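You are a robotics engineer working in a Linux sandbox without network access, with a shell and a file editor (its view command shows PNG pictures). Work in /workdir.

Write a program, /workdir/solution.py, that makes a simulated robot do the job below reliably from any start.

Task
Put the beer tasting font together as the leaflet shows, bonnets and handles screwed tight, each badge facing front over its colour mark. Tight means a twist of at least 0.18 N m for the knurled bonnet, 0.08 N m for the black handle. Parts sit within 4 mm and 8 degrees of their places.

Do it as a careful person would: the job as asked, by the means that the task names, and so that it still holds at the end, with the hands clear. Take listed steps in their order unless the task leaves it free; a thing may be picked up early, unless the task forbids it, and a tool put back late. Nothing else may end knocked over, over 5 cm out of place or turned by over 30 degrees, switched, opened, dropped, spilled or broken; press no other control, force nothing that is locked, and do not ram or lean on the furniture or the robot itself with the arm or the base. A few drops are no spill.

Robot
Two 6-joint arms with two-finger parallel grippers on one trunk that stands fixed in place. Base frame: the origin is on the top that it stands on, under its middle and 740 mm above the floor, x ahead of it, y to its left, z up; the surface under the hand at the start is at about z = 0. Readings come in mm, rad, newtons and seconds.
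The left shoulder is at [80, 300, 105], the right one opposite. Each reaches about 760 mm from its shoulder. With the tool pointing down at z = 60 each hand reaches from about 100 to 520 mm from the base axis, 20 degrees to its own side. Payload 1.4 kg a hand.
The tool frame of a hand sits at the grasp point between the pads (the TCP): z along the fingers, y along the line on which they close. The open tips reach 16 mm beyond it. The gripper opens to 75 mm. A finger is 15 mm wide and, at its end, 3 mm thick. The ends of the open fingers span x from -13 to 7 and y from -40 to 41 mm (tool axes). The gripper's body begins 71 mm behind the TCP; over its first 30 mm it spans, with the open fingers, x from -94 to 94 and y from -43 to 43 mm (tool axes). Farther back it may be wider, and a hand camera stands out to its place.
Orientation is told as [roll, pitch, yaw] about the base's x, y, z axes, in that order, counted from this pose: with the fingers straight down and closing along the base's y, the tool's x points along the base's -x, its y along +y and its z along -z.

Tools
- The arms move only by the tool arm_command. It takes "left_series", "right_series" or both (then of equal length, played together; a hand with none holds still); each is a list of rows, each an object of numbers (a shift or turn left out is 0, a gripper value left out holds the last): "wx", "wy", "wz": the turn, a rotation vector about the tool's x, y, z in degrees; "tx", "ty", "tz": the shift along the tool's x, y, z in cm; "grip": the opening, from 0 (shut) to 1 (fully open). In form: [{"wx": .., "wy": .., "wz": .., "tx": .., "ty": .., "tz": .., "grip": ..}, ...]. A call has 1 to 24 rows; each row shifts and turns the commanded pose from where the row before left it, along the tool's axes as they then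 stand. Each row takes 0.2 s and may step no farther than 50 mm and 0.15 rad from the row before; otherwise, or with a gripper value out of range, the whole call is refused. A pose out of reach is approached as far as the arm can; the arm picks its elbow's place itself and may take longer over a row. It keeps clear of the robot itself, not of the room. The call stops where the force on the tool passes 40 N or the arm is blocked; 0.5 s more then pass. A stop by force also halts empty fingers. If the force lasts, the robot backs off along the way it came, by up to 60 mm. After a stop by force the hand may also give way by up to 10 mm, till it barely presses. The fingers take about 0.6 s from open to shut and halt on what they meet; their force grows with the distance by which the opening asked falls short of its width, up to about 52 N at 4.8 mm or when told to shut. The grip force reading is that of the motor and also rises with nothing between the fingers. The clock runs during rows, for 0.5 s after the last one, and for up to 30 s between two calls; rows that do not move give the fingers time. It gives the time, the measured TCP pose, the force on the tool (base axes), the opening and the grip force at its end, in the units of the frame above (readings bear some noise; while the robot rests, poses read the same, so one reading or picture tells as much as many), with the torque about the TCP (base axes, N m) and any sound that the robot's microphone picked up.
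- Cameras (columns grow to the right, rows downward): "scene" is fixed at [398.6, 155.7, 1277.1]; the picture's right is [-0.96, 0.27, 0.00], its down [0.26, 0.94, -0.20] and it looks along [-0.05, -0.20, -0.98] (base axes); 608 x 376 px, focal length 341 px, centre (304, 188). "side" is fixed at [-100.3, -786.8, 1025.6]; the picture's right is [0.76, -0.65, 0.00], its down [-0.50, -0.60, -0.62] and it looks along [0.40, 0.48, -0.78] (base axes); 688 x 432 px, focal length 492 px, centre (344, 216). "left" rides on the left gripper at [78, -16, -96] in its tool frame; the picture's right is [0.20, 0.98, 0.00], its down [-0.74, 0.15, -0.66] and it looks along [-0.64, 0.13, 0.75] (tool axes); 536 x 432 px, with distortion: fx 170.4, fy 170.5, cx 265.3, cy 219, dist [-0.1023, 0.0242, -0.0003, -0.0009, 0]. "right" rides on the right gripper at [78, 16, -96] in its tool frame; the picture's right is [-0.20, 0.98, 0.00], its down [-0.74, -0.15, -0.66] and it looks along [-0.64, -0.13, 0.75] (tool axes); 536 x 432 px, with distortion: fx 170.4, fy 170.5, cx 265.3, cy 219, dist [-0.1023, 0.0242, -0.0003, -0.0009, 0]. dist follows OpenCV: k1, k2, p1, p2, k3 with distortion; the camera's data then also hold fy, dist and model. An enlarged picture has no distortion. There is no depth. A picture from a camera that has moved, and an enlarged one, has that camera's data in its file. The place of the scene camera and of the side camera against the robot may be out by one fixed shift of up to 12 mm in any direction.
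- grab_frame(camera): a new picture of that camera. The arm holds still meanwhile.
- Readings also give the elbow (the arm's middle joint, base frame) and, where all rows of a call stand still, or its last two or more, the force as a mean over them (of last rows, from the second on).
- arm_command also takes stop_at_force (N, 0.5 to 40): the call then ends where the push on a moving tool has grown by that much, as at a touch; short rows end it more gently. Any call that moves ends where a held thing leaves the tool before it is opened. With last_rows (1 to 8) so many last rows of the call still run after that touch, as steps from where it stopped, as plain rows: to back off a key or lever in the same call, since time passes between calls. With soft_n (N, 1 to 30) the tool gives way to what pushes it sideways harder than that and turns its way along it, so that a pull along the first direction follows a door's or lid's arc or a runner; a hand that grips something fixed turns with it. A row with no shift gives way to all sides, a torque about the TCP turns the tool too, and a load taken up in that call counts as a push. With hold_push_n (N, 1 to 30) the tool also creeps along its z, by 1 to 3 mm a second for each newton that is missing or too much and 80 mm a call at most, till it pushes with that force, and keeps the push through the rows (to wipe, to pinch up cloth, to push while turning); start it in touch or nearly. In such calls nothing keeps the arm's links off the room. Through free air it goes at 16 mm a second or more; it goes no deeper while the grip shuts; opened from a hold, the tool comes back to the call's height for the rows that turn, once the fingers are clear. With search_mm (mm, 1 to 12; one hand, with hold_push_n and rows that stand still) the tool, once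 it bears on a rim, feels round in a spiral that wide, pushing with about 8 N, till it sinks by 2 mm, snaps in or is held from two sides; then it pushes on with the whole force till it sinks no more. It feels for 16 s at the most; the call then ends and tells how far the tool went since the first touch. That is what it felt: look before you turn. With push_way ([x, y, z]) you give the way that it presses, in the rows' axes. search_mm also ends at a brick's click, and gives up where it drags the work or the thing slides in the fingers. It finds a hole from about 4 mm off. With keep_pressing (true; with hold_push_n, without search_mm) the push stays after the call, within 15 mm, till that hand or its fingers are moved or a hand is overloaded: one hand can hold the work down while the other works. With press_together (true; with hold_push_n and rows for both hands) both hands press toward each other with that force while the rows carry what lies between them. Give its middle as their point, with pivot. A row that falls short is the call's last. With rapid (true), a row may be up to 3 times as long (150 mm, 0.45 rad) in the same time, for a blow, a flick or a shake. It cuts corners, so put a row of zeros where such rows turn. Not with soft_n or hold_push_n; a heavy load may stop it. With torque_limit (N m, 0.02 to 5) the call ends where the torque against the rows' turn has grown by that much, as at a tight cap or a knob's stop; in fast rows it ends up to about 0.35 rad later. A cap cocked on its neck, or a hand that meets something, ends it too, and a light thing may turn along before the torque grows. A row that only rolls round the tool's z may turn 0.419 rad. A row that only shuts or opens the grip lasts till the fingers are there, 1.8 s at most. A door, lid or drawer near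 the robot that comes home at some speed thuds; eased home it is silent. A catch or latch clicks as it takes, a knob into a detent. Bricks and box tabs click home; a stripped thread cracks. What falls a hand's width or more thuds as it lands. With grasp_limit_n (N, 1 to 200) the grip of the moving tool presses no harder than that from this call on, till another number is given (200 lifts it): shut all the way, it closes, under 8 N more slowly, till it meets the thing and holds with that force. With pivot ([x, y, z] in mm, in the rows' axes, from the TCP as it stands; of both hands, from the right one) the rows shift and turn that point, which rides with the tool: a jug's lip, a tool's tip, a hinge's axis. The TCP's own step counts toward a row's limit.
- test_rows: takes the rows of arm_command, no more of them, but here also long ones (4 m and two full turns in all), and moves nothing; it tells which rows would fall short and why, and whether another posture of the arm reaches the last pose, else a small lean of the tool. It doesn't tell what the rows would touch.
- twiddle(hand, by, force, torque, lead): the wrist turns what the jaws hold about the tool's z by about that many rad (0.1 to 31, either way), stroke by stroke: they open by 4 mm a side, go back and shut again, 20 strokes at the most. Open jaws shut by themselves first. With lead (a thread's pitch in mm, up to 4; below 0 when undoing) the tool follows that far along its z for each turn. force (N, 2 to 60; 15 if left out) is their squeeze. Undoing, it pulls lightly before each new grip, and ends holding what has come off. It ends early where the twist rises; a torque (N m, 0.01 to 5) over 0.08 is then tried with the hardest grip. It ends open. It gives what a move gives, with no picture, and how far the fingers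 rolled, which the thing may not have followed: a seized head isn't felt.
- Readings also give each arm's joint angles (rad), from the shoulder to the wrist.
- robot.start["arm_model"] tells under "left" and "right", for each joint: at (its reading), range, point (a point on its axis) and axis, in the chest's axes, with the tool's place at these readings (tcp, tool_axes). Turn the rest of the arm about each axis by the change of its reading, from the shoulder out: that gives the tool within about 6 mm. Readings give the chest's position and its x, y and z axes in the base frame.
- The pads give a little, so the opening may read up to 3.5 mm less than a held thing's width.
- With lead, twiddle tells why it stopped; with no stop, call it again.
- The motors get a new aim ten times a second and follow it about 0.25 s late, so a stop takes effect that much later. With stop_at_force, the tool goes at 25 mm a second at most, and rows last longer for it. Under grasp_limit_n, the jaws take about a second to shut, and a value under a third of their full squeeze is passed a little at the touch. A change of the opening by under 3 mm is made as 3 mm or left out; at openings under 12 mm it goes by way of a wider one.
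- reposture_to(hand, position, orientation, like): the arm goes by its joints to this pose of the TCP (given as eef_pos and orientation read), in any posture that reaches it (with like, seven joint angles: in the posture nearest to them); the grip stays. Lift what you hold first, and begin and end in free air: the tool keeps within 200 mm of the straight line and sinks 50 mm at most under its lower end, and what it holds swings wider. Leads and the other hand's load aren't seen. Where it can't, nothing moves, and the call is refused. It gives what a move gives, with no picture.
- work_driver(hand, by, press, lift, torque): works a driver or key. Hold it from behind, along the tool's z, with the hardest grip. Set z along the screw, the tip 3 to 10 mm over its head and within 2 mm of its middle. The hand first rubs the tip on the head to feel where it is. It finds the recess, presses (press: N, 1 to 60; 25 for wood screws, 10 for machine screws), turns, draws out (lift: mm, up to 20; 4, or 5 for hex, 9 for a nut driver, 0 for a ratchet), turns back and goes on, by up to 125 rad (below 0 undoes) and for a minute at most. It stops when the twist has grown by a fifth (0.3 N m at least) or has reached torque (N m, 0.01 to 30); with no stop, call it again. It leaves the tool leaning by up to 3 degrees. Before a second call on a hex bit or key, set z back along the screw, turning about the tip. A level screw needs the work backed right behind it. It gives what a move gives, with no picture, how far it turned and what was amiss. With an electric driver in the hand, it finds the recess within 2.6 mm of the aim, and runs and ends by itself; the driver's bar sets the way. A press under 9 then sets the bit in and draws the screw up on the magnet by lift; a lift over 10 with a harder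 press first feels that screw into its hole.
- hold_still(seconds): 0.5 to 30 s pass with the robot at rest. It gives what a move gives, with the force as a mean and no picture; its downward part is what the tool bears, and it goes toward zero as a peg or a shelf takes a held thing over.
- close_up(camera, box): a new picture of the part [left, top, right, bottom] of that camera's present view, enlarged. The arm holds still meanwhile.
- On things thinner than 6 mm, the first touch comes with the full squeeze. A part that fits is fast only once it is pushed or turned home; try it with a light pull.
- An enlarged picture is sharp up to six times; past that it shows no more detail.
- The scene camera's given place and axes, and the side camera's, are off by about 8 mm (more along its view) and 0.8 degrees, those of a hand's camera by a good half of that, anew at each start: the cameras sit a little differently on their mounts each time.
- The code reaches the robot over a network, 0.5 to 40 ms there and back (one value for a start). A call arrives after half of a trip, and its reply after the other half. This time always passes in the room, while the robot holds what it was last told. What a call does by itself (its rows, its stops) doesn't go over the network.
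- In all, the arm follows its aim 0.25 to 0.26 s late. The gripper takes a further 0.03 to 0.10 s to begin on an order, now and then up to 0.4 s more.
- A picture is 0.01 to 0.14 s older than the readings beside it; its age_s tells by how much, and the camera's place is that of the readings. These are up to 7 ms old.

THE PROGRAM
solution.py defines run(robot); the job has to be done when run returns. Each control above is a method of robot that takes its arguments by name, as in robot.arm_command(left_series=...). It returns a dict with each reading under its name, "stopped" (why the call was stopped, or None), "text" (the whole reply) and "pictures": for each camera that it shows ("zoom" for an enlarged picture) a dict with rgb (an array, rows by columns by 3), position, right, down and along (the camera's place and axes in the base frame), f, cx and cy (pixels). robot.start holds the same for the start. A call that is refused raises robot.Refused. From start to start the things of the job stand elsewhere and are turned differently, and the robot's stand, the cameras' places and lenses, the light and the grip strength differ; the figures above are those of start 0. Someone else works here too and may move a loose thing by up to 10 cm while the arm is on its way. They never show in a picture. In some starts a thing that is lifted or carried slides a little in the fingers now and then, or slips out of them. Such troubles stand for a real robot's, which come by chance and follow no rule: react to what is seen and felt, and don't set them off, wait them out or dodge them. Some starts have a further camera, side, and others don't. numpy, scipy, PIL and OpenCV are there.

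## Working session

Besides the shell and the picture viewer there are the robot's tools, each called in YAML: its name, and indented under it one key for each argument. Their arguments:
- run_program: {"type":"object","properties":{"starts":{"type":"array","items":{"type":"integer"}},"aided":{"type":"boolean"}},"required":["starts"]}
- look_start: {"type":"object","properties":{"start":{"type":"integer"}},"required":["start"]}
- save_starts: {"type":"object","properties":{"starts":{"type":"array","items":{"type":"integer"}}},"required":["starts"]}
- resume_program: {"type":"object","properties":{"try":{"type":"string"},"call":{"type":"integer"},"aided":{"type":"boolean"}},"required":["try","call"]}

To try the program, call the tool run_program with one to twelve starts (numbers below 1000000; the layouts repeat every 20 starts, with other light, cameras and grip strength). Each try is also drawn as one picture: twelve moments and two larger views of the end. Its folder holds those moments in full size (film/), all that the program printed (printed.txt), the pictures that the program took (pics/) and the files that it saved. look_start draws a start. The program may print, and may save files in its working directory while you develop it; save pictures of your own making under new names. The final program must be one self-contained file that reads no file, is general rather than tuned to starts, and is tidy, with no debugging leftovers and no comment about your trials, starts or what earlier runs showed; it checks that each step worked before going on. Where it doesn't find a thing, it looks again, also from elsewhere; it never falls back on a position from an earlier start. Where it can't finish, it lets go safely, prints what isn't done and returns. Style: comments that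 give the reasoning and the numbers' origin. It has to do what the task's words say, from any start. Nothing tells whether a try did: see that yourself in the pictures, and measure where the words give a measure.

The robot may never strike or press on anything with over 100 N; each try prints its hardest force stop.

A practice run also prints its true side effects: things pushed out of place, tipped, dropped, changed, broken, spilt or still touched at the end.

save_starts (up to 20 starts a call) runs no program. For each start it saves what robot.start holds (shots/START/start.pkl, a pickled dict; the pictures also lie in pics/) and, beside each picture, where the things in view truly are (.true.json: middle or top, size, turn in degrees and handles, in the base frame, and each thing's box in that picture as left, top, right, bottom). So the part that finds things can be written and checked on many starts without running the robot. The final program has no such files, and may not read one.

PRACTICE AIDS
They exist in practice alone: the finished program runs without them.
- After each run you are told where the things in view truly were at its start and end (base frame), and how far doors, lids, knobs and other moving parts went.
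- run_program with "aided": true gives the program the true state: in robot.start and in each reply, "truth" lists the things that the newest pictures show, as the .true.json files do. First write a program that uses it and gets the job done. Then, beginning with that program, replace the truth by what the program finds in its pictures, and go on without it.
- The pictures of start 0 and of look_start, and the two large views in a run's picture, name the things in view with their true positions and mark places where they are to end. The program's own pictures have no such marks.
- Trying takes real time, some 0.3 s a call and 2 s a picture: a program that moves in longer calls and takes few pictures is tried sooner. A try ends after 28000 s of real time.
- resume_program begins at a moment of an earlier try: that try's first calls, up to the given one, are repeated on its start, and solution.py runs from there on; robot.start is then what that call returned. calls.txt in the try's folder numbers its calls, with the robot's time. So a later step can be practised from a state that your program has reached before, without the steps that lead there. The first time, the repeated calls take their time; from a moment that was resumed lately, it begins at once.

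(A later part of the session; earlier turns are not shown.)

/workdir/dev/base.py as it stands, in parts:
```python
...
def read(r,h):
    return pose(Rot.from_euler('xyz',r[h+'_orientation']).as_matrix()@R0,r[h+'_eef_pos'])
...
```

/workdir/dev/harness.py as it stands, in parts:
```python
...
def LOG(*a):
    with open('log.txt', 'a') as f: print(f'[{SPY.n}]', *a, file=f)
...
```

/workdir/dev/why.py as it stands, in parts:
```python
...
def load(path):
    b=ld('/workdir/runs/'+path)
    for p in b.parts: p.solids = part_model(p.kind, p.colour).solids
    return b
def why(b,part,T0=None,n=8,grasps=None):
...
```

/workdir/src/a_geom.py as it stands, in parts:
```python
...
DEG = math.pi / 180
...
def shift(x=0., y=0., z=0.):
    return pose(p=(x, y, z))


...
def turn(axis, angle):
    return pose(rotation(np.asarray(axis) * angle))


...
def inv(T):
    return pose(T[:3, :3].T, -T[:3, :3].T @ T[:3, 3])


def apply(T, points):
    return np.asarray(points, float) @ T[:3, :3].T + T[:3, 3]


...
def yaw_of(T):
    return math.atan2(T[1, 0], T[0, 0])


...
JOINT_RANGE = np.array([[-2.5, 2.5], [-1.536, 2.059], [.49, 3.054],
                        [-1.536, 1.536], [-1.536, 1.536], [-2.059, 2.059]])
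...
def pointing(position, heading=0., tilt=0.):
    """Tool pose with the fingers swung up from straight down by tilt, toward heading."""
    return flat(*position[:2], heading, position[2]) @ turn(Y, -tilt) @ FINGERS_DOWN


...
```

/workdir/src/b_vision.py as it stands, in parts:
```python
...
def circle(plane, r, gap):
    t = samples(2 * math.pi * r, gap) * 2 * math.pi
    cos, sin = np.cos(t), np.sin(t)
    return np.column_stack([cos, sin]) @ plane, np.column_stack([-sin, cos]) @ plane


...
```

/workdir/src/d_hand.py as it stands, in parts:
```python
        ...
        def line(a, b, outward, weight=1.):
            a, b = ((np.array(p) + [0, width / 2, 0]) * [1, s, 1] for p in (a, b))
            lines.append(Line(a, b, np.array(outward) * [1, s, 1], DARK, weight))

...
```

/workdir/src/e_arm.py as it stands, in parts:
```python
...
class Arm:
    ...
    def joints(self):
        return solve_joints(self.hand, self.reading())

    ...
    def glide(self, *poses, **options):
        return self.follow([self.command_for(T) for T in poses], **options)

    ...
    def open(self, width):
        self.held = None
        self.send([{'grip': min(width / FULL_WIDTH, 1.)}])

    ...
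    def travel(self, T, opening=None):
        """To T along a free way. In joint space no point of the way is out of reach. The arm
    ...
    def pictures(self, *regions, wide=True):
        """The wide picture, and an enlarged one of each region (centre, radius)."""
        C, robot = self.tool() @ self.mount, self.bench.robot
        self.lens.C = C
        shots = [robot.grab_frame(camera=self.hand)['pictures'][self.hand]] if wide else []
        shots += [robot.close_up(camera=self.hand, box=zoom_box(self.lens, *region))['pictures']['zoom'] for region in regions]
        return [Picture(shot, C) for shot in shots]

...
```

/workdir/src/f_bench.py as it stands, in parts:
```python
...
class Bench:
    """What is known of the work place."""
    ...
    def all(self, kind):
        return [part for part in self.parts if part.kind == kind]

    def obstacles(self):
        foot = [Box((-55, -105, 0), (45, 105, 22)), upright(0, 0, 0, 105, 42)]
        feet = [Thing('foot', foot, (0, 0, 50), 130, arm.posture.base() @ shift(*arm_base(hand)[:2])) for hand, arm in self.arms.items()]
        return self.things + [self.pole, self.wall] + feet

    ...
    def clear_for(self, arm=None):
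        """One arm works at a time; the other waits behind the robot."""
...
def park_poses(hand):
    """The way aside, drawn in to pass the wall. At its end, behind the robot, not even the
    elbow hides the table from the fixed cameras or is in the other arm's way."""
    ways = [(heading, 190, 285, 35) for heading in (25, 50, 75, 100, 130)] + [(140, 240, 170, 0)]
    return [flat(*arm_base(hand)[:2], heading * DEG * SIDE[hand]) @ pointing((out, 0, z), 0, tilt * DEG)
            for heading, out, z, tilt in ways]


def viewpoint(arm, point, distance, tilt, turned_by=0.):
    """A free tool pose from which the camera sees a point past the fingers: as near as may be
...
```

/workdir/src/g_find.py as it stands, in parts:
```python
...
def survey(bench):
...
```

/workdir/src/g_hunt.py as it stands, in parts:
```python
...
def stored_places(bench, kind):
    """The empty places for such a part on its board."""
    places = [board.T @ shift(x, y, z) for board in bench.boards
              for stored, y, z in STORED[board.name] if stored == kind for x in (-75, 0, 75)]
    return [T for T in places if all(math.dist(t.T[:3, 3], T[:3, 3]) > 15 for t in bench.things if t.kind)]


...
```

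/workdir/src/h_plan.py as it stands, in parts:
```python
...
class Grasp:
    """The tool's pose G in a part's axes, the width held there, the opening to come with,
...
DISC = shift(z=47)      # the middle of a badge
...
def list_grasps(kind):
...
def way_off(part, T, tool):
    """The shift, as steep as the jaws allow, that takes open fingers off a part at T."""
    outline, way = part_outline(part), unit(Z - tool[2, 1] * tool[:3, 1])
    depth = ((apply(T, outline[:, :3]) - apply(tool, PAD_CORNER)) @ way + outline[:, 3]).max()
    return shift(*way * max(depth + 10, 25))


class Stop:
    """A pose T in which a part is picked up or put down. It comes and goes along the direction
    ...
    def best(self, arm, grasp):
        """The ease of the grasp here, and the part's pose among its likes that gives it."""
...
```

```bash
cd /workdir && cat > dev/p18.py <<'E'
exec(open('/workdir/dev/why.py').read())
b=load(sys.argv[1])
goals={p.colour:Stop(p,b.font.T@shift(0,y,199),16) for p in b.all('badge') for y,c in zip((95,0,-95),b.marks) if c==p.colour}
print('font',b.font.T[:3,3].round(),round(yaw_of(b.font.T)/DEG), [ (h,a.posture.x[:6].round(2),a.posture.x[6:12].round(2)) for h,a in b.arms.items()])
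for c in sys.argv[2:]: goals[c].part.T=goals[c].T
for c,g in goals.items():
    if c in sys.argv[2:]: continue
    p=g.part;print(c,p.T[:3,3].round(),round(yaw_of(p.T)/DEG))
    G=list_grasps('badge')
    for st in [Stop(p,p.T,16)]+[Stop(p,T,16) for T in stored_places(b,'badge')]:
      for arm in b.arms.values():
        s=[st.best(arm,x)[0] for x in G];e=[g.best(arm,x)[0] for x in G]
        print('  ',st.T[:3,3].round(),arm.hand,'start',round(max(s),2),'end',round(max(e),2),'both',round(max(np.minimum(s,e)),3), 'best ends',[(-55+5*(k//12),5*(k%12),round(e[k],2),round(s[k],2)) for k in np.argsort(e)[::-1][:5]])
E
export OMP_NUM_THREADS=1; python dev/p18.py 041_start79/ck1271.pkl red | sed 's/np.[a-z]*64//g' & (python dev/p18.py 040_start54/ck1218.pkl red; python dev/p18.py 040_start57/ck1137.pkl) | sed 's/np.[a-z]*64//g' > /tmp/o2; wait; cat /tmp/o2
```

```text
font [ 452. -112.    0.] 0 [('left', array([-0.01, -0.01,  0.  ,  0.03, -0.  , -0.07]), array([13.91, -6.81,  0.72,  0.01, -0.01, -0.  ])), ('right', array([-0.01, -0.01, -0.  ,  0.01,  0.01,  0.01]), array([10.15, -8.89,  1.62,  0.  , -0.01, -0.  ]))]
yellow [ 390. -403.   10.] 17
   [ 390. -403.   10.] left start -1.0 end 0.93 both -1.0 best ends [((-50), (10), (0.93), -1.0), ((-50), (15), (0.84), -1.0), ((-45), (15), (0.6), -1.0), ((-50), (20), (0.36), -1.0), ((-45), (20), (0.11), -1.0)]
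   [ 390. -403.   10.] right start 0.97 end 0.91 both 0.003 best ends [((45), (15), (0.91), -1.0), ((50), (20), (0.69), -1.0), ((45), (20), (0.48), -1.0), ((50), (15), (0.33), -1.0), ((40), (20), (0.29), -1.0)]
   [ 319. -425.   10.] left start -1.0 end 0.93 both -1.0 best ends [((-50), (10), (0.93), -1.0), ((-50), (15), (0.84), -1.0), ((-45), (15), (0.6), -1.0), ((-50), (20), (0.36), -1.0), ((-45), (20), (0.11), -1.0)]
   [ 319. -425.   10.] right start 0.97 end 0.91 both 0.003 best ends [((45), (15), (0.91), -1.0), ((50), (20), (0.69), -1.0), ((45), (20), (0.48), -1.0), ((50), (15), (0.33), -1.0), ((40), (20), (0.29), -1.0)]
blue [ 461. -381.   10.] 17
   [ 461. -381.   10.] left start -1.0 end 0.36 both -1.0 best ends [((-50), (20), (0.36), -1.0), ((-50), (15), (0.06), -1.0), ((-50), (25), (-0.03), -1.0), ((-45), (25), (-0.29), -1.0), ((-35), (55), (-0.32), -1.0)]
   [ 461. -381.   10.] right start 0.98 end 0.21 both 0.214 best ends [((-10), (45), (0.21), (0.83)), ((-5), (45), (0.09), (0.83)), ((-25), (50), (0.02), (0.03)), ((0), (40), (0.0), (0.96)), ((30), (50), (0.0), (0.5))]
   [ 319. -425.   10.] left start -1.0 end 0.36 both -1.0 best ends [((-50), (20), (0.36), -1.0), ((-50), (15), (0.06), -1.0), ((-50), (25), (-0.03), -1.0), ((-45), (25), (-0.29), -1.0), ((-35), (55), (-0.32), -1.0)]
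   [ 319. -425.   10.] right start 0.97 end 0.21 both 0.214 best ends [((-10), (45), (0.21), (0.93)), ((-5), (45), (0.09), (0.93)), ((-25), (50), (0.02), (0.93)), ((0), (40), (0.0), (0.93)), ((30), (50), (0.0), (0.9))]
font [ 432. -134.    0.] 0 [('left', array([ 0.  , -0.  , -0.  ,  0.  ,  0.03,  0.01]), array([-9.5 , 17.73, -0.73,  0.01, -0.01, -0.  ])), ('right', array([ 0.01,  0.01, -0.  ,  0.01,  0.03,  0.05]), array([-9.85, 18.32,  7.25,  0.01, -0.02, -0.  ]))]
yellow [ 387. -401.   10.] 0
   [ 387. -401.   10.] left start -1.0 end 0.94 both -1.0 best ends [((-45), (20), (0.94), -1.0), ((-50), (25), (0.93), -1.0), ((-50), (20), (0.93), -1.0), ((-50), (15), (0.93), -1.0), ((-45), (25), (0.92), -1.0)]
   [ 387. -401.   10.] right start 0.98 end 0.58 both -0.002 best ends [((45), (15), (0.58), -1.0), ((50), (20), (0.36), -1.0), ((50), (15), (0.25), -1.0), ((45), (20), (0.12), -1.0), ((50), (25), (-0.0), (0.07))]
   [ 313. -401.   10.] left start -1.0 end 0.94 both -1.0 best ends [((-45), (20), (0.94), -1.0), ((-50), (25), (0.93), -1.0), ((-50), (20), (0.93), -1.0), ((-50), (15), (0.93), -1.0), ((-45), (25), (0.92), -1.0)]
   [ 313. -401.   10.] right start 0.98 end 0.58 both -0.095 best ends [((45), (15), (0.58), -1.0), ((50), (20), (0.36), -1.0), ((50), (15), (0.25), -1.0), ((45), (20), (0.12), -1.0), ((50), (25), (-0.0), -1.0)]
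blue [ 462. -402.   10.] 0
   [ 462. -402.   10.] left start -1.0 end 0.67 both -1.0 best ends [((-45), (40), (0.67), -1.0), ((-45), (35), (0.64), -1.0), ((-40), (40), (0.49), -1.0), ((-50), (25), (0.4), -1.0), ((-40), (45), (0.35), -1.0)]
   [ 462. -402.   10.] right start 0.98 end 0.17 both 0.141 best ends [((-35), (50), (0.17), (-0.56)), ((-30), (50), (0.17), (-0.43)), ((-20), (45), (0.14), (0.65)), ((-25), (45), (0.11), (0.6)), ((-15), (45), (0.09), (0.66))]
   [ 313. -401.   10.] left start -1.0 end 0.67 both -1.0 best ends [((-45), (40), (0.67), -1.0), ((-45), (35), (0.64), -1.0), ((-40), (40), (0.49), -1.0), ((-50), (25), (0.4), -1.0), ((-40), (45), (0.35), -1.0)]
   [ 313. -401.   10.] right start 0.98 end 0.17 both 0.172 best ends [((-35), (50), (0.17), (0.86)), ((-30), (50), (0.17), (0.96)), ((-20), (45), (0.14), (0.97)), ((-25), (45), (0.11), (0.97)), ((-15), (45), (0.09), (0.97))]
font [ 442. -152.    0.] 0 [('left', array([-0.  ,  0.  , -0.01,  0.05, -0.01, -0.01]), array([ 5.25, -2.8 , -1.07,  0.  , -0.01, -0.  ])), ('right', array([ 0.  ,  0.01,  0.  ,  0.06, -0.  ,  0.04]), array([12.95, -2.55,  4.69,  0.  , -0.02,  0.01]))]
red [ 268. -426.   10.] 2
   [ 268. -426.   10.] left start -1.0 end -1.0 both -1.0 best ends [((60), (45), -1.0, -1.0), ((60), (40), -1.0, -1.0), ((60), (35), -1.0, -1.0), ((60), (30), -1.0, -1.0), ((60), (25), -1.0, -1.0)]
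   [ 268. -426.   10.] right start 0.97 end 0.04 both -0.046 best ends [((-45), (40), (0.04), (-0.33)), ((50), (25), (0.01), -1.0), ((-40), (40), (-0.05), (0.12)), ((-45), (45), (-0.12), -1.0), ((-35), (40), (-0.14), (0.44))]
yellow [ 343. -423.   10.] 2
   [ 343. -423.   10.] left start -1.0 end 0.93 both -1.0 best ends [((-50), (15), (0.93), -1.0), ((-50), (20), (0.66), -1.0), ((-50), (10), (0.4), -1.0), ((-45), (20), (0.4), -1.0), ((-45), (15), (0.31), -1.0)]
   [ 343. -423.   10.] right start 0.98 end 0.33 both -0.137 best ends [((40), (15), (0.33), -1.0), ((45), (15), (0.28), -1.0), ((50), (20), (0.15), -1.0), ((45), (20), (0.12), -1.0), ((45), (10), (0.05), -1.0)]
blue [ 418. -420.   10.] 2
   [ 418. -420.   10.] left start -1.0 end 0.25 both -1.0 best ends [((-50), (25), (0.25), -1.0), ((-50), (30), (-0.05), -1.0), ((-50), (35), (-0.24), -1.0), ((-45), (30), (-0.26), -1.0), ((-50), (40), (-0.3), -1.0)]
   [ 418. -420.   10.] right start 0.98 end 0.15 both 0.014 best ends [((50), (20), (0.15), -1.0), ((45), (20), (0.12), -1.0), ((45), (15), (0.08), -1.0), ((50), (25), (0.01), (0.05)), ((40), (20), (-0.14), (0.31))]
```

```bash
cd /workdir && sed -n '/^# .*kinemat\|^SIDE\|^JOINT/,$p' src/a_geom.py | head -110
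```

```text
# ======================================================================== kinematics
# Link lengths and joint ranges are those of robot.start["arm_model"], in a chain that
# points straight up at zero: yaw, three pitch joints, a sideways joint and the roll.

SIDE = {'left': 1, 'right': -1}
FINGERS_DOWN = pose(np.diag([-1., 1., -1.]))
JOINT_AXES = np.array([Z, Y, Y, Y, X, Z])
LINKS = np.array([[20, 0, 0], [0, 0, 264], [-60, 0, 245], [0, 0, 74], [0, 0, 0], [44, 0, 166.3]])
# The elbow's lower bound keeps the arm 0.25 rad short of stretched, where it is unsteady.
JOINT_RANGE = np.array([[-2.5, 2.5], [-1.536, 2.059], [.49, 3.054],
                        [-1.536, 1.536], [-1.536, 1.536], [-2.059, 2.059]])

JOINT_LEVERS = np.array([480, 480, 380, 240, 170, 100])     # mm that the hand moves per rad


def arm_base(hand):
    return np.array([60., 300. * SIDE[hand], 105.])


def pointing(position, heading=0., tilt=0.):
    """Tool pose with the fingers swung up from straight down by tilt, toward heading."""
    return flat(*position[:2], heading, position[2]) @ turn(Y, -tilt) @ FINGERS_DOWN


def chain(hand, q):
    """A point on each joint's axis, the axes, and the tool's pose."""
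    R, p, points, axes = np.eye(3), arm_base(hand), [], []
    for angle, axis, link in zip(q, JOINT_AXES, LINKS):
        points.append(p)
        axes.append(R @ axis)
        R = R @ rotation(axis * angle)
        p = p + R @ link
    return np.array(points), np.array(axes), pose(R, p)


def solve_joints(hand, T):
    """Elbow-up joint angles for a tool pose; out of reach, the elbow comes out straight."""
    R = T[:3, :3]
    wrist = T[:3, 3] - R @ LINKS[5] - arm_base(hand)
    q0 = math.atan2(wrist[1], wrist[0])
    R = rotation(-q0 * Z) @ R
    q4 = -math.asin(min(max(R[1, 2], -1), 1))
    pitch = math.atan2(R[0, 2], R[2, 2]) % (2 * math.pi)
    rest = rotation(-q4 * X) @ rotation(-pitch * Y) @ R
    out = math.hypot(wrist[0], wrist[1]) - LINKS[0, 0] - LINKS[3, 2] * math.sin(pitch)
    up = wrist[2] - LINKS[3, 2] * math.cos(pitch)
    upper, fore = LINKS[1, 2], math.hypot(LINKS[2, 0], LINKS[2, 2])
    bend = math.acos(min(max((out ** 2 + up ** 2 - upper ** 2 - fore ** 2) / (2 * upper * fore), -1), 1))
    q1 = math.atan2(out, up) - math.atan2(fore * math.sin(bend), upper + fore * math.cos(bend))
    q2 = bend + math.atan2(-LINKS[2, 0], LINKS[2, 2])
    return np.array([q0, q1, q2, pitch - q1 - q2, q4, math.atan2(rest[1, 0], rest[0, 0])])


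def joint_room(q):
    """How far (rad) the joint nearest to an end of its range is from it."""
    return min((q - JOINT_RANGE[:, 0]).min(), (JOINT_RANGE[:, 1] - q).min())


def gravity_torques(points, axes, T):
    """Rough load on each joint (N m), from masses guessed by the links' sizes."""
    centres = np.array([(points[1] + points[2]) / 2, (points[2] + points[3]) / 2, points[4],
                        points[4] + 35 * axes[5], apply(T, [-40, 0, -90])])
    weights = np.triu(np.ones((6, 5)), -1) * [1.2, .9, .45, .4, .65] * 9.81e-3
    arms = centres[None] - points[:, None]
    return (weights * (arms[..., 0] * axes[:, None, 1] - arms[..., 1] * axes[:, None, 0])).sum(1)
```

```bash
cd /workdir && cat > dev/p21.py <<'E'
exec(open('/workdir/dev/why.py').read())
b=load(sys.argv[1])
goals={p.colour:Stop(p,b.font.T@shift(0,y,199),16) for p in b.all('badge') for y,c in zip((95,0,-95),b.marks) if c==p.colour}
def lim(arm,part,T,g):
    things=[t for t in b.obstacles() if t is not part];names=['table','self']+[t.name for t in things]
    tool=T@g.G;poses=[tool,way_off(part,T,tool)@tool,shift(z=22)@tool];js=np.array([arm.posture.joints(P) for P in poses])
    rooms=np.minimum(js-JOINT_RANGE[:,0],JOINT_RANGE[:,1]-js);room=rooms.min()
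    gaps,lev=arm.gaps(js,g.opening,things);r=gaps/(.5+np.minimum(.1*lev,12))-.4
    i,j,k=np.unravel_index(r.argmin(),r.shape)
    return f'j{rooms.min(0).argmin()}:{room:5.2f}(p{rooms.min(1).argmin()}) {names[i][:6]:6s} {min(r.min(),9):5.2f}(p{j},l{lev[k]:.0f})'
if __name__=='__main__':
  for c,goal in goals.items():
    print(c)
    for way in (1,-1):
        for tilt in (0,20,40,50,60,70):
            g=Grasp(DISC @ pointing((0, 0, 0), way * 90 * DEG, tilt * DEG) @ shift(z=-6), 8, 32, 30, .1)
            print('  ',way,tilt,' | '.join(lim(arm,goal.part,goal.T,g) for arm in b.arms.values()),'| start',lim(b.arms['right'],goal.part,goal.part.T,g))
E
python dev/p21.py 040_start57/ck1137.pkl
```

```text
red
   1 0 j5:-0.43(p0) handle -3.10(p0,l164) | j3:-0.62(p1) handle  1.12(p0,l200) | start j5: 0.03(p0) self    4.98(p0,l128)
   1 20 j3:-0.62(p1) font   -3.45(p2,l8) | j3:-0.61(p1) handle  1.85(p0,l200) | start j5:-0.23(p0) yellow  5.32(p0,l66)
   1 40 j3:-0.88(p1) handle -0.79(p0,l200) | j3:-0.67(p1) handle  2.82(p0,l200) | start j5:-0.49(p0) table   3.92(p0,l134)
   1 50 j3:-1.01(p1) handle -1.96(p0,l200) | j3:-0.74(p1) self    4.19(p1,l128) | start j5:-0.62(p0) table   2.13(p0,l134)
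   1 60 j3:-1.15(p1) handle -2.41(p0,l200) | j3:-0.85(p1) self    4.16(p1,l128) | start j5:-0.75(p0) table   0.32(p0,l134)
   1 70 j3:-1.29(p1) self   -10.02(p1,l0) | j3:-1.04(p1) self    4.11(p1,l128) | start j5:-0.87(p0) table  -1.44(p0,l134)
   -1 0 j3:-0.32(p1) font   -2.20(p2,l23) | j3:-0.63(p1) handle  2.26(p0,l200) | start j3: 0.32(p1) yellow  5.33(p0,l66)
   -1 20 j2:-0.24(p0) handle -1.93(p0,l133) | j3:-0.69(p1) handle  0.99(p1,l58) | start j3: 0.45(p1) font    3.73(p0,l134)
   -1 40 j2:-0.24(p0) font   -22.84(p2,l0) | j3:-0.83(p1) handle  0.31(p1,l58) | start j3: 0.52(p1) grid    1.67(p0,l134)
   -1 50 j2:-0.24(p0) bonnet -2.16(p2,l137) | j3:-0.94(p1) font   -1.08(p0,l134) | start j3: 0.52(p1) grid    0.32(p0,l134)
   -1 60 j2:-0.24(p0) handle -1.64(p1,l68) | j3:-1.09(p1) handle -2.89(p0,l200) | start j3: 0.48(p1) font   -0.36(p0,l134)
   -1 70 j2:-0.24(p0) font   -1.89(p0,l137) | j3:-1.28(p1) handle -4.66(p0,l200) | start j5: 0.26(p0) font   -2.12(p0,l134)
yellow
   1 0 j3:-0.50(p1) handle -0.13(p1,l137) | j3:-0.51(p1) handle -1.58(p2,l74) | start j5: 0.14(p0) font    4.42(p2,l133)
   1 20 j3:-0.70(p1) handle -2.15(p1,l137) | j3:-0.39(p1) font   -0.81(p0,l12) | start j5:-0.08(p0) red ba  5.27(p0,l66)
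   1 40 j3:-0.93(p1) font   -3.07(p2,l137) | j3:-0.27(p1) handle  1.44(p0,l200) | start j5:-0.34(p0) table   3.91(p0,l134)
   1 50 j3:-1.06(p1) font   -3.35(p0,l137) | j2:-0.26(p1) font    0.49(p0,l134) | start j5:-0.48(p0) table   2.11(p0,l134)
   1 60 j3:-1.19(p1) handle -2.68(p0,l200) | j3: 0.07(p1) font   -0.93(p0,l134) | start j5:-0.63(p0) table   0.31(p0,l134)
   1 70 j3:-1.34(p1) handle -3.13(p0,l200) | j4: 0.39(p1) font   -1.90(p0,l134) | start j5:-0.79(p0) table  -1.46(p0,l134)
   -1 0 j3:-0.44(p1) handle -1.97(p0,l133) | j3:-0.56(p1) font   -1.41(p0,l0) | start j3: 0.31(p1) font    3.70(p0,l134)
   -1 20 j3:-0.27(p1) handle -1.57(p0,l133) | j3:-0.72(p1) handle -1.75(p0,l100) | start j3: 0.45(p1) font    1.30(p1,l134)
   -1 40 j2:-0.24(p0) font   -2.89(p0,l6) | j3:-0.92(p1) handle -1.91(p0,l100) | start j3: 0.53(p1) font    0.36(p1,l134)
   -1 50 j2:-0.24(p0) handle  4.14(p2,l81) | j3:-1.05(p1) handle -2.68(p0,l138) | start j3: 0.55(p1) grid   -0.88(p0,l134)
   -1 60 j2:-0.24(p1) font    5.31(p0,l137) | j3:-1.19(p1) font   -4.61(p0,l6) | start j4: 0.48(p0) grid   -2.26(p0,l134)
   -1 70 j2: 0.44(p1) font    4.50(p0,l137) | j3:-1.34(p1) bonnet -7.66(p2,l0) | start j4: 0.32(p1) handle -3.67(p1,l200)
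blue
   1 0 j3:-0.44(p1) font   -3.41(p0,l23) | j3:-0.57(p1) font   -1.13(p0,l13) | start j5: 0.20(p0) font    2.69(p1,l126)
   1 20 j3:-0.66(p1) bonnet -2.26(p0,l137) | j3:-0.50(p1) handle  0.96(p1,l134) | start j5: 0.02(p0) font    5.11(p0,l126)
   1 40 j3:-0.90(p1) handle -2.01(p0,l189) | j3:-0.47(p1) handle  1.66(p1,l134) | start j3:-0.23(p1) table   3.90(p0,l134)
   1 50 j3:-1.04(p1) handle -1.54(p0,l200) | j3:-0.47(p1) font    0.49(p0,l134) | start j3:-0.40(p1) table   2.11(p0,l134)
   1 60 j3:-1.17(p1) handle -2.54(p0,l200) | j3:-0.49(p1) font   -0.93(p0,l134) | start j3:-0.60(p1) table   0.30(p0,l134)
   1 70 j3:-1.32(p1) handle -3.49(p0,l200) | j3:-0.32(p1) font   -1.90(p0,l134) | start j3:-0.82(p1) table  -1.46(p0,l134)
   -1 0 j3:-0.38(p1) handle -3.28(p0,l164) | j3:-0.61(p1) handle  1.24(p0,l200) | start j3: 0.24(p1) font    1.61(p0,l134)
   -1 20 j2:-0.24(p0) font   -9.11(p2,l0) | j3:-0.72(p1) font   -1.26(p0,l8) | start j3: 0.37(p1) font   -0.80(p1,l134)
   -1 40 j2:-0.24(p0) handle -1.86(p2,l103) | j3:-0.90(p1) handle -1.68(p2,l68) | start j3: 0.47(p1) font   -1.55(p1,l134)
   -1 50 j2:-0.24(p0) handle -1.14(p1,l66) | j3:-1.02(p1) handle -2.02(p0,l200) | start j3: 0.49(p1) font   -0.89(p0,l189)
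   -1 60 j2:-0.24(p0) font   -0.28(p0,l137) | j3:-1.17(p1) font   -2.10(p0,l134) | start j4: 0.48(p0) font   -2.95(p0,l189)
   -1 70 j2:-0.24(p1) font   -1.63(p0,l137) | j3:-1.33(p1) handle -3.02(p0,l200) | start j4: 0.31(p1) handle -3.37(p2,l200)
```

```bash
cd /workdir && cat > dev/p22.py <<'E'
__name__='x';exec(open('/workdir/dev/p21.py').read())
arm=b.arms['right']
for c in sys.argv[2:]:
    goal=goals[c];print(c)
    for roll,tilt in itertools.product((30,40,45,50,55),(10,15,20,25,30)):
        g=Grasp(DISC @ turn(X, roll * DEG) @ pointing((0, 0, 0), 0, tilt * DEG) @ shift(-2, 0, -9.5), 58, 70, 30, 0)
        print('  ',roll,tilt,lim(arm,goal.part,goal.T,g),'| start',lim(arm,goal.part,goal.part.T,g), (way_off(goal.part,goal.T,goal.T@g.G))[:3,3].round())
E
python dev/p22.py 040_start57/ck1137.pkl yellow red
```

```text
yellow
   30 10 j2:-0.26(p0) handle  0.49(p0,l134) | start j3: 0.10(p1) red ba  2.36(p0,l134) [  0. -23.  40.]
   30 15 j2:-0.26(p2) handle -0.04(p0,l134) | start j3: 0.18(p1) red ba  1.91(p0,l134) [  0. -23.  40.]
   30 20 j2:-0.01(p1) handle -0.55(p0,l134) | start j3: 0.26(p1) red ba  1.54(p0,l134) [  0. -23.  41.]
   30 25 j3: 0.24(p1) handle -0.91(p0,l134) | start j3: 0.35(p1) red ba  1.26(p0,l134) [  0. -24.  41.]
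   30 30 j3: 0.40(p1) handle -1.00(p0,l134) | start j3: 0.44(p1) red ba  1.09(p0,l134) [  0. -24.  41.]
   40 10 j2:-0.26(p1) handle  0.68(p0,l134) | start j3:-0.05(p1) red ba  2.36(p0,l134) [  0. -29.  35.]
   40 15 j3: 0.16(p1) handle  0.34(p0,l134) | start j3: 0.03(p1) red ba  1.91(p0,l134) [  0. -30.  35.]
   40 20 j3: 0.34(p1) handle -0.14(p0,l134) | start j3: 0.11(p1) red ba  1.54(p0,l134) [  0. -30.  36.]
   40 25 j3: 0.49(p1) handle -0.48(p0,l134) | start j3: 0.20(p1) red ba  1.26(p0,l134) [  0. -30.  36.]
   40 30 j3: 0.62(p1) handle -0.69(p0,l134) | start j3: 0.28(p1) red ba  1.09(p0,l134) [  0. -30.  36.]
   45 10 j3: 0.11(p1) handle  0.05(p0,l134) | start j3:-0.13(p1) red ba  2.36(p0,l134) [  0. -32.  32.]
   45 15 j3: 0.30(p1) handle  0.30(p0,l134) | start j3:-0.05(p1) red ba  1.92(p0,l134) [  0. -32.  32.]
   45 20 j3: 0.47(p1) handle  0.13(p0,l134) | start j3: 0.03(p1) red ba  1.54(p0,l134) [  0. -33.  33.]
   45 25 j3: 0.61(p1) handle -0.22(p0,l134) | start j3: 0.11(p1) red ba  1.26(p0,l134) [  0. -33.  33.]
   45 30 j3: 0.74(p1) handle -0.50(p0,l134) | start j3: 0.20(p1) red ba  1.09(p0,l134) [  0. -33.  33.]
   50 10 j3: 0.25(p1) handle -0.58(p0,l134) | start j3:-0.22(p1) handle  2.33(p0,l13) [  0. -35.  29.]
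   50 15 j3: 0.43(p1) handle -0.24(p0,l134) | start j3:-0.14(p1) red ba  1.92(p0,l134) [  0. -35.  30.]
   50 20 j3: 0.58(p1) handle  0.16(p1,l134) | start j3:-0.06(p1) red ba  1.54(p0,l134) [  0. -36.  30.]
   50 25 j3: 0.72(p1) handle  0.01(p0,l134) | start j3: 0.02(p1) red ba  1.26(p0,l134) [  0. -36.  30.]
   50 30 j3: 0.85(p1) handle -0.29(p0,l134) | start j3: 0.11(p1) red ba  1.09(p0,l134) [  0. -36.  30.]
   55 10 j3: 0.37(p1) handle -1.21(p0,l134) | start j3:-0.31(p1) handle -0.30(p0,l0) [  0. -38.  26.]
   55 15 j3: 0.55(p1) font   -1.56(p0,l0) | start j3:-0.24(p1) handle -0.80(p0,l0) [  0. -38.  27.]
   55 20 j3: 0.71(p1) font   -1.96(p0,l0) | start j3:-0.16(p1) handle -1.20(p0,l0) [  0. -38.  27.]
   55 25 j4: 0.81(p1) font   -2.26(p0,l0) | start j3:-0.07(p1) handle -1.50(p0,l0) [  0. -38.  27.]
   55 30 j4: 0.89(p1) font   -2.47(p0,l0) | start j3: 0.01(p1) handle -1.71(p0,l0) [  0. -39.  27.]
red
   30 10 j3:-0.48(p1) handle  0.55(p0,l134) | start j3: 0.10(p1) self    5.55(p2,l128) [  0. -23.  40.]
   30 15 j3:-0.41(p1) handle -0.04(p0,l134) | start j3: 0.14(p1) self    5.40(p2,l128) [  0. -23.  40.]
   30 20 j3:-0.30(p1) handle -0.55(p0,l134) | start j3: 0.19(p1) self    5.16(p2,l128) [  0. -23.  41.]
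   30 25 j3:-0.01(p1) handle -0.91(p0,l134) | start j3: 0.24(p1) self    4.84(p2,l128) [  0. -24.  41.]
   30 30 j3: 0.18(p1) handle -1.00(p0,l134) | start j3: 0.28(p1) self    4.44(p2,l128) [  0. -24.  41.]
   40 10 j3:-0.51(p1) handle  0.90(p0,l134) | start j3:-0.04(p1) handle  5.50(p0,l13) [  0. -29.  35.]
   40 15 j3:-0.44(p1) handle  0.34(p0,l134) | start j3: 0.01(p1) self    5.42(p2,l128) [  0. -30.  35.]
   40 20 j3:-0.16(p1) handle -0.14(p0,l134) | start j3: 0.05(p1) self    5.22(p2,l128) [  0. -30.  36.]
   40 25 j3: 0.06(p1) handle -0.48(p0,l134) | start j3: 0.10(p1) self    4.95(p2,l128) [  0. -30.  36.]
   40 30 j3: 0.24(p1) handle -0.69(p0,l134) | start j3: 0.14(p1) self    4.60(p2,l128) [  0. -30.  36.]
   45 10 j3:-0.54(p1) handle  1.15(p0,l134) | start j3:-0.11(p1) handle  3.86(p0,l13) [  0. -32.  32.]
   45 15 j3:-0.46(p1) handle  0.60(p0,l134) | start j3:-0.06(p1) handle  4.31(p0,l13) [  0. -32.  32.]
   45 20 j3:-0.12(p1) handle  0.13(p0,l134) | start j3:-0.02(p1) handle  4.77(p0,l13) [  0. -33.  33.]
   45 25 j3: 0.09(p1) handle -0.22(p0,l134) | start j3: 0.02(p1) self    4.91(p2,l128) [  0. -33.  33.]
   45 30 j3: 0.28(p1) handle -0.50(p0,l134) | start j3: 0.07(p1) self    4.59(p2,l128) [  0. -33.  33.]
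   50 10 j3:-0.57(p1) handle  1.44(p0,l134) | start j3:-0.18(p1) handle  2.24(p0,l13) [  0. -35.  29.]
   50 15 j3:-0.38(p1) handle  0.89(p0,l134) | start j3:-0.14(p1) handle  2.70(p0,l13) [  0. -35.  30.]
   50 20 j3:-0.10(p1) handle  0.42(p0,l134) | start j3:-0.10(p1) handle  3.13(p0,l6) [  0. -36.  30.]
   50 25 j3: 0.11(p1) handle  0.01(p0,l134) | start j3:-0.05(p1) handle  3.39(p0,l6) [  0. -36.  30.]
   50 30 j3: 0.31(p1) handle -0.29(p0,l134) | start j3:-0.01(p1) handle  3.69(p0,l6) [  0. -36.  30.]
   55 10 j3:-0.62(p1) font   -1.06(p0,l0) | start j3:-0.25(p1) handle -0.60(p0,l0) [  0. -38.  26.]
   55 15 j3:-0.35(p1) font   -1.56(p0,l0) | start j3:-0.21(p1) handle -1.09(p0,l0) [  0. -38.  27.]
   55 20 j3:-0.09(p1) font   -1.96(p0,l0) | start j3:-0.17(p1) handle -1.50(p0,l0) [  0. -38.  27.]
   55 25 j3: 0.13(p1) font   -2.26(p0,l0) | start j3:-0.13(p1) handle -1.80(p0,l0) [  0. -38.  27.]
   55 30 j3: 0.34(p1) font   -2.47(p0,l0) | start j3:-0.09(p1) handle -2.01(p0,l0) [  0. -39.  27.]
```

```bash
cd /workdir && cat > dev/e20.py <<'E'

def experiment(robot):
    b = Bench(robot); survey(b)
    L, R = b.arms['left'], b.arms['right']
    b.clear_for(L); b.clear_for = lambda *a: None
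    R.glide(*park_poses('right')[-2:-4:-1])
    out = []
    for heading, tilt, roll in ((60, 40, 0), (60, 40, 70), (60, 40, -70), (60, 80, 100)):
        try:
            R.travel(pointing((230, -90, 230), heading * DEG, tilt * DEG) @ turn(Z, roll * DEG))
        except Failed as f:
            LOG(f); continue
        eye = apply(R.tool(), R.mount[:3, 3])
        for t, h in ((60, 0), (30, 0.)):
            T = viewpoint(L, eye, 230, t * DEG, h)
            if T is None: continue
            L.travel(T)
            p = L.pictures((eye, 70), wide=False)[0]
            out.append((p.rgb, p.C, p.f, R.tool(), R.mount))
        L.travel(park_poses('left')[1])
    pickle.dump(out, open('cam.pkl', 'wb'))
E
./mk dev/e20.py
```

```text
(no output)
```

run_program:
  starts: [0]
  aided: true

```text
start 0: the program crashed; ended at 120 s after 45 calls; force stops 0; side effects: none; picture: runs/043_start0/film.png
truly, at the start (base frame, mm): ball pin middle [359.0, 50.0, 43.0], turned -86.0 degrees; nylon washer middle [357.0, 95.0, 21.0], turned -86.0 degrees; yellow beer badge middle [338.0, -428.0, 48.0], turned -89.0 degrees; ball pin middle [434.0, 55.0, 43.0], turned -86.0 degrees; nylon washer middle [432.0, 100.0, 21.0], turned -86.0 degrees; blue beer badge middle [413.0, -427.0, 48.0], turned -89.0 degrees; ball pin middle [509.0, 60.0, 43.0], turned -86.0 degrees; nylon washer middle [506.0, 105.0, 21.0], turned -86.0 degrees; red beer badge middle [263.0, -429.0, 48.0], turned -89.0 degrees; narrow drip tray middle [361.0, 325.0, 11.0], turned 136.0 degrees; drip grid middle [372.0, -618.0, 7.0], turned -114.0 degrees; knurled bonnet middle [354.0, 139.0, 18.0], turned -86.0 degrees; black handle middle [262.0, -356.0, 48.0], turned -89.0 degrees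; knurled bonnet middle [411.0, 161.0, 18.0], turned -167.0 degrees; black handle middle [337.0, -355.0, 48.0], turned -89.0 degrees; knurled bonnet middle [504.0, 149.0, 18.0], turned -86.0 degrees
truly, at the end (base frame, mm): ball pin middle [359.0, 50.0, 43.0], turned -86.0 degrees; nylon washer middle [357.0, 95.0, 21.0], turned -86.0 degrees; yellow beer badge middle [338.0, -428.0, 48.0], turned -89.0 degrees; ball pin middle [434.0, 55.0, 43.0], turned -86.0 degrees; nylon washer middle [432.0, 100.0, 21.0], turned -86.0 degrees; blue beer badge middle [413.0, -427.0, 48.0], turned -89.0 degrees; ball pin middle [509.0, 60.0, 43.0], turned -86.0 degrees; nylon washer middle [506.0, 105.0, 21.0], turned -86.0 degrees; red beer badge middle [263.0, -429.0, 48.0], turned -89.0 degrees; narrow drip tray middle [361.0, 325.0, 11.0], turned 136.0 degrees; drip grid middle [372.0, -618.0, 7.0], turned -114.0 degrees; knurled bonnet middle [354.0, 139.0, 18.0], turned -86.0 degrees; black handle middle [262.0, -356.0, 48.0], turned -89.0 degrees; knurled bonnet middle [411.0, 161.0, 18.0], turned -167.0 degrees; black handle middle [337.0, -355.0, 48.0], turned -89.0 degrees; knurled bonnet middle [504.0, 149.0, 18.0], turned -86.0 degrees
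Traceback (most recent call last):
  File "solution.py", line 2583, in run
    finally: BENCHES and checkpoint(BENCHES[-1]); pickle.dump(SPY.log, open('calls.pkl', 'wb'))
                         ~~~~~~~~~~^^^^^^^^^^^^^
  File "solution.py", line 2533, in checkpoint
    with open(f'ck{SPY.n}.pkl', 'wb') as f: Pk(f).dump(b)
                                            ~~~~~~~~~~^^^
AttributeError: Can't get local object 'experiment.<locals>.<lambda>'
```

```bash
cd /workdir && ./mk && cat runs/043_start0/log.txt | tail -5; python - <<'E'
import pickle,numpy as np,cv2
o=pickle.load(open('/workdir/runs/043_start0/cam.pkl','rb'));print(len(o))
ims=[np.ascontiguousarray(x[0][::-1,::-1,::-1]) for x in o]
while len(ims)%3: ims.append(ims[0]*0)
cv2.imwrite('/tmp/a.png',np.vstack([np.hstack(ims[i:i+3]) for i in range(0,len(ims),3)]))
E
```

```text
[12] fit 4 scene leaflet 0.51 81 x [ -22.72 -150.65    0.2 ] [-0.01  0.09 -5.18] sd [2.34 2.2  2.84]
[12] fit 5 scene parts board 0.84 360 x [-1.05  0.7   0.11] [-0.    0.   -2.14] sd [0.78 0.55 0.95]
[12] fit 6 scene handle board 0.81 241 x [3.4  1.21 0.78] [-0.   0.   0.2] sd [0.71 0.62 1.15]
[12] fit 7 scene tray 0.82 181 x [ 1.94 -1.42 -0.38] [-0.01 -0.01  0.01] sd [1.4  0.8  1.21]
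[12] fit 8 scene grid 0.87 254 x [ 2.56 -4.72 -0.34] [ 0.01 -0.05 -1.97] sd [0.79 0.55 1.19]
8
```

View /tmp/a.png

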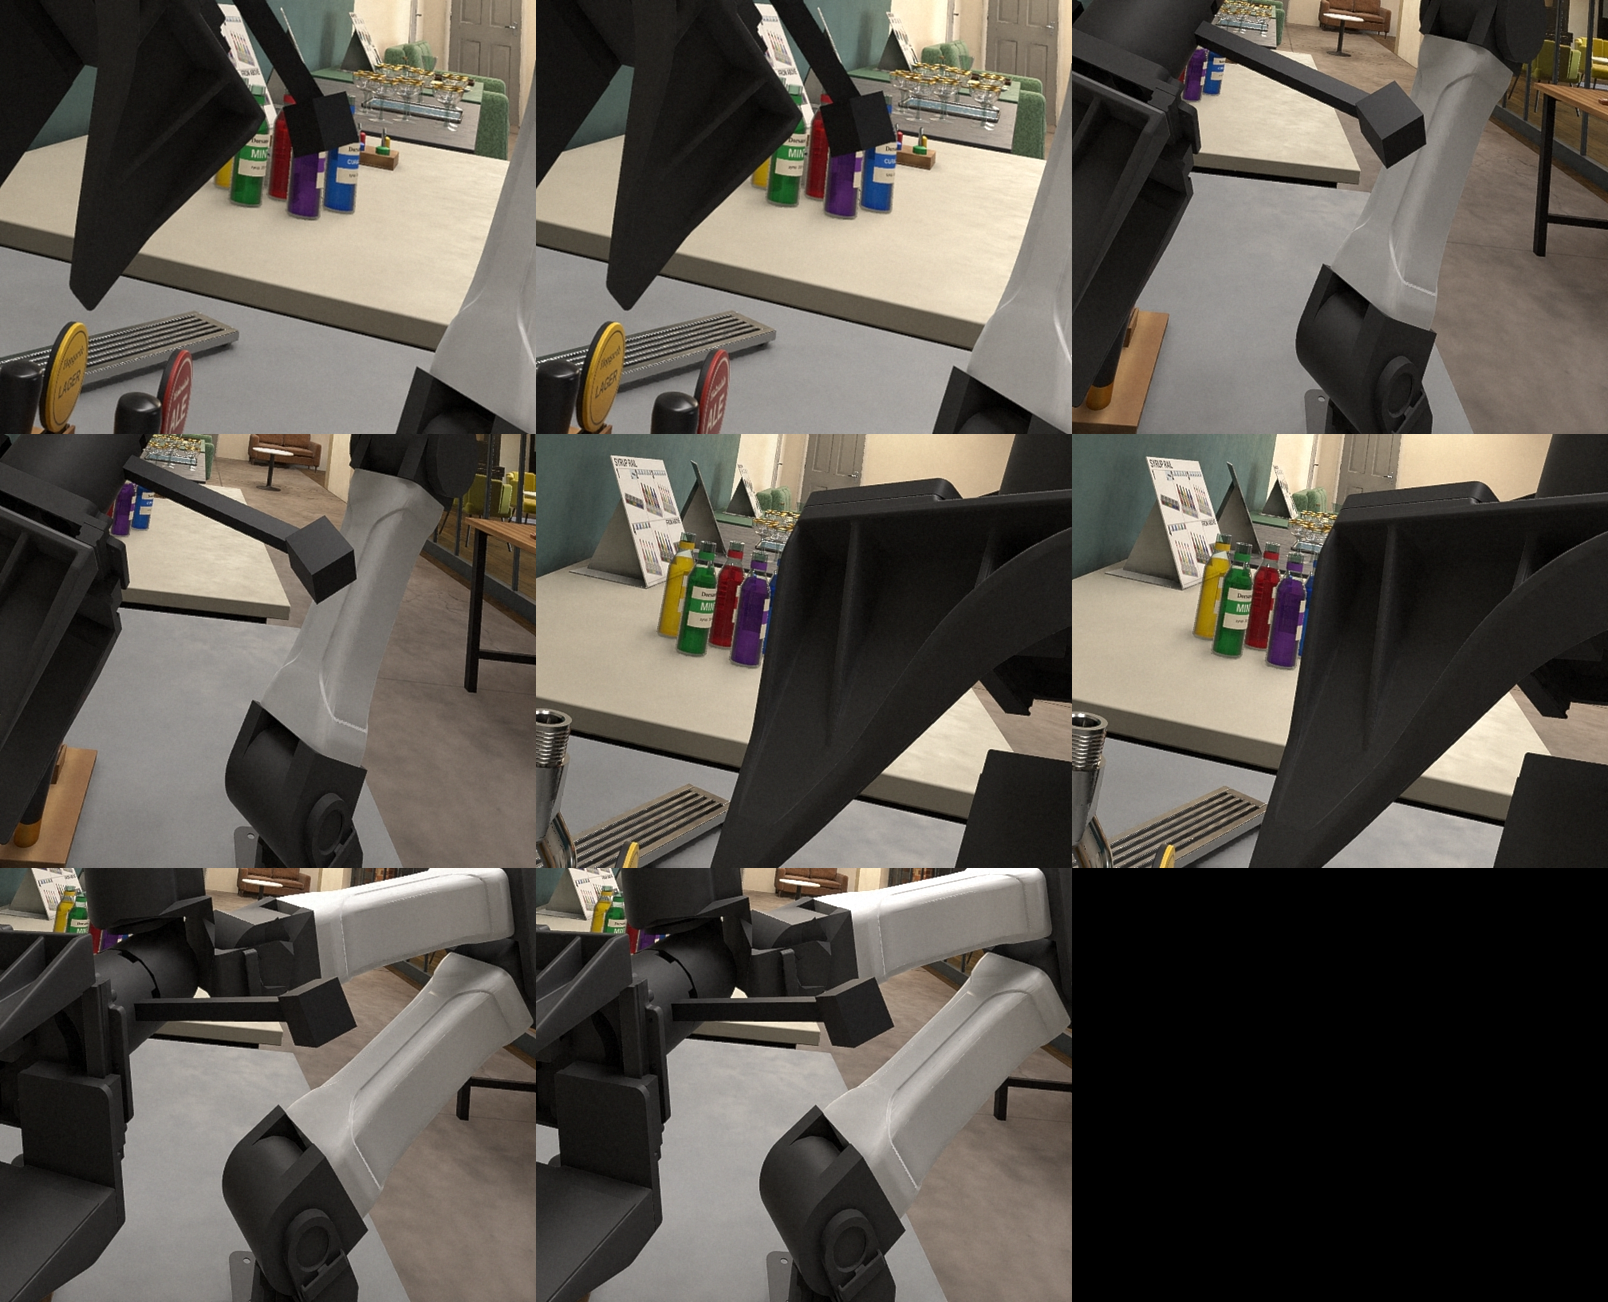

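```bash
cd /workdir && cat > dev/t30.py <<'E'
exec(open('/workdir/dev/rep.py').read())
o=pickle.load(open('/workdir/runs/043_start0/cam.pkl','rb'))
ims=[]
for k in (0,2,6):
    rgb,C,f,tool,mount=o[k];E=tool@mount
    print(f,apply(inv(C),E[:3,3]).round(),mount[:3,3].round(1))
    im=np.ascontiguousarray(((rgb/255.)**.5*255).astype(np.uint8)[...,::-1]);im=cv2.resize(im,None,fx=3,fy=3,interpolation=cv2.INTER_CUBIC)
    def px(P):
        p=apply(inv(C),P);return (p[...,:2]/p[...,2:]*f+[268,216])*3
    pts=np.array(list(itertools.product((-13,13),(-13,13),(-30,-4))),float);uv=px(apply(E,pts))
    for i,j in itertools.combinations(range(8),2):
        if (pts[i]!=pts[j]).sum()==1: cv2.line(im,tuple(uv[i].astype(int)),tuple(uv[j].astype(int)),(0,255,0),1)
    cv2.circle(im,tuple(px(E[:3,3]).astype(int)),4,(0,0,255),-1)
    cv2.line(im,tuple(px(apply(tool,mount[:3,3]+[7,0,-15])).astype(int)),tuple(px(apply(tool,(-13,0,-122))).astype(int)),(255,0,255),1)
    u,v=uv.mean(0).astype(int);ims.append(im[max(v-300,0):v+300,max(u-200,0):u+560][::-1,::-1])
h=max(i.shape[0] for i in ims);cv2.imwrite('/tmp/a.png',np.hstack([np.pad(i,((0,h-len(i)),(0,0),(0,0))) for i in ims]))
E
python dev/t30.py
```

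```text
922.0 [ -19. -218.  380.] [ 77.4  15.9 -96.4]
517.2 [  -9. -116.  201.] [ 77.4  15.9 -96.4]
525.8 [  -9. -116.  203.] [ 77.4  15.9 -96.4]
```

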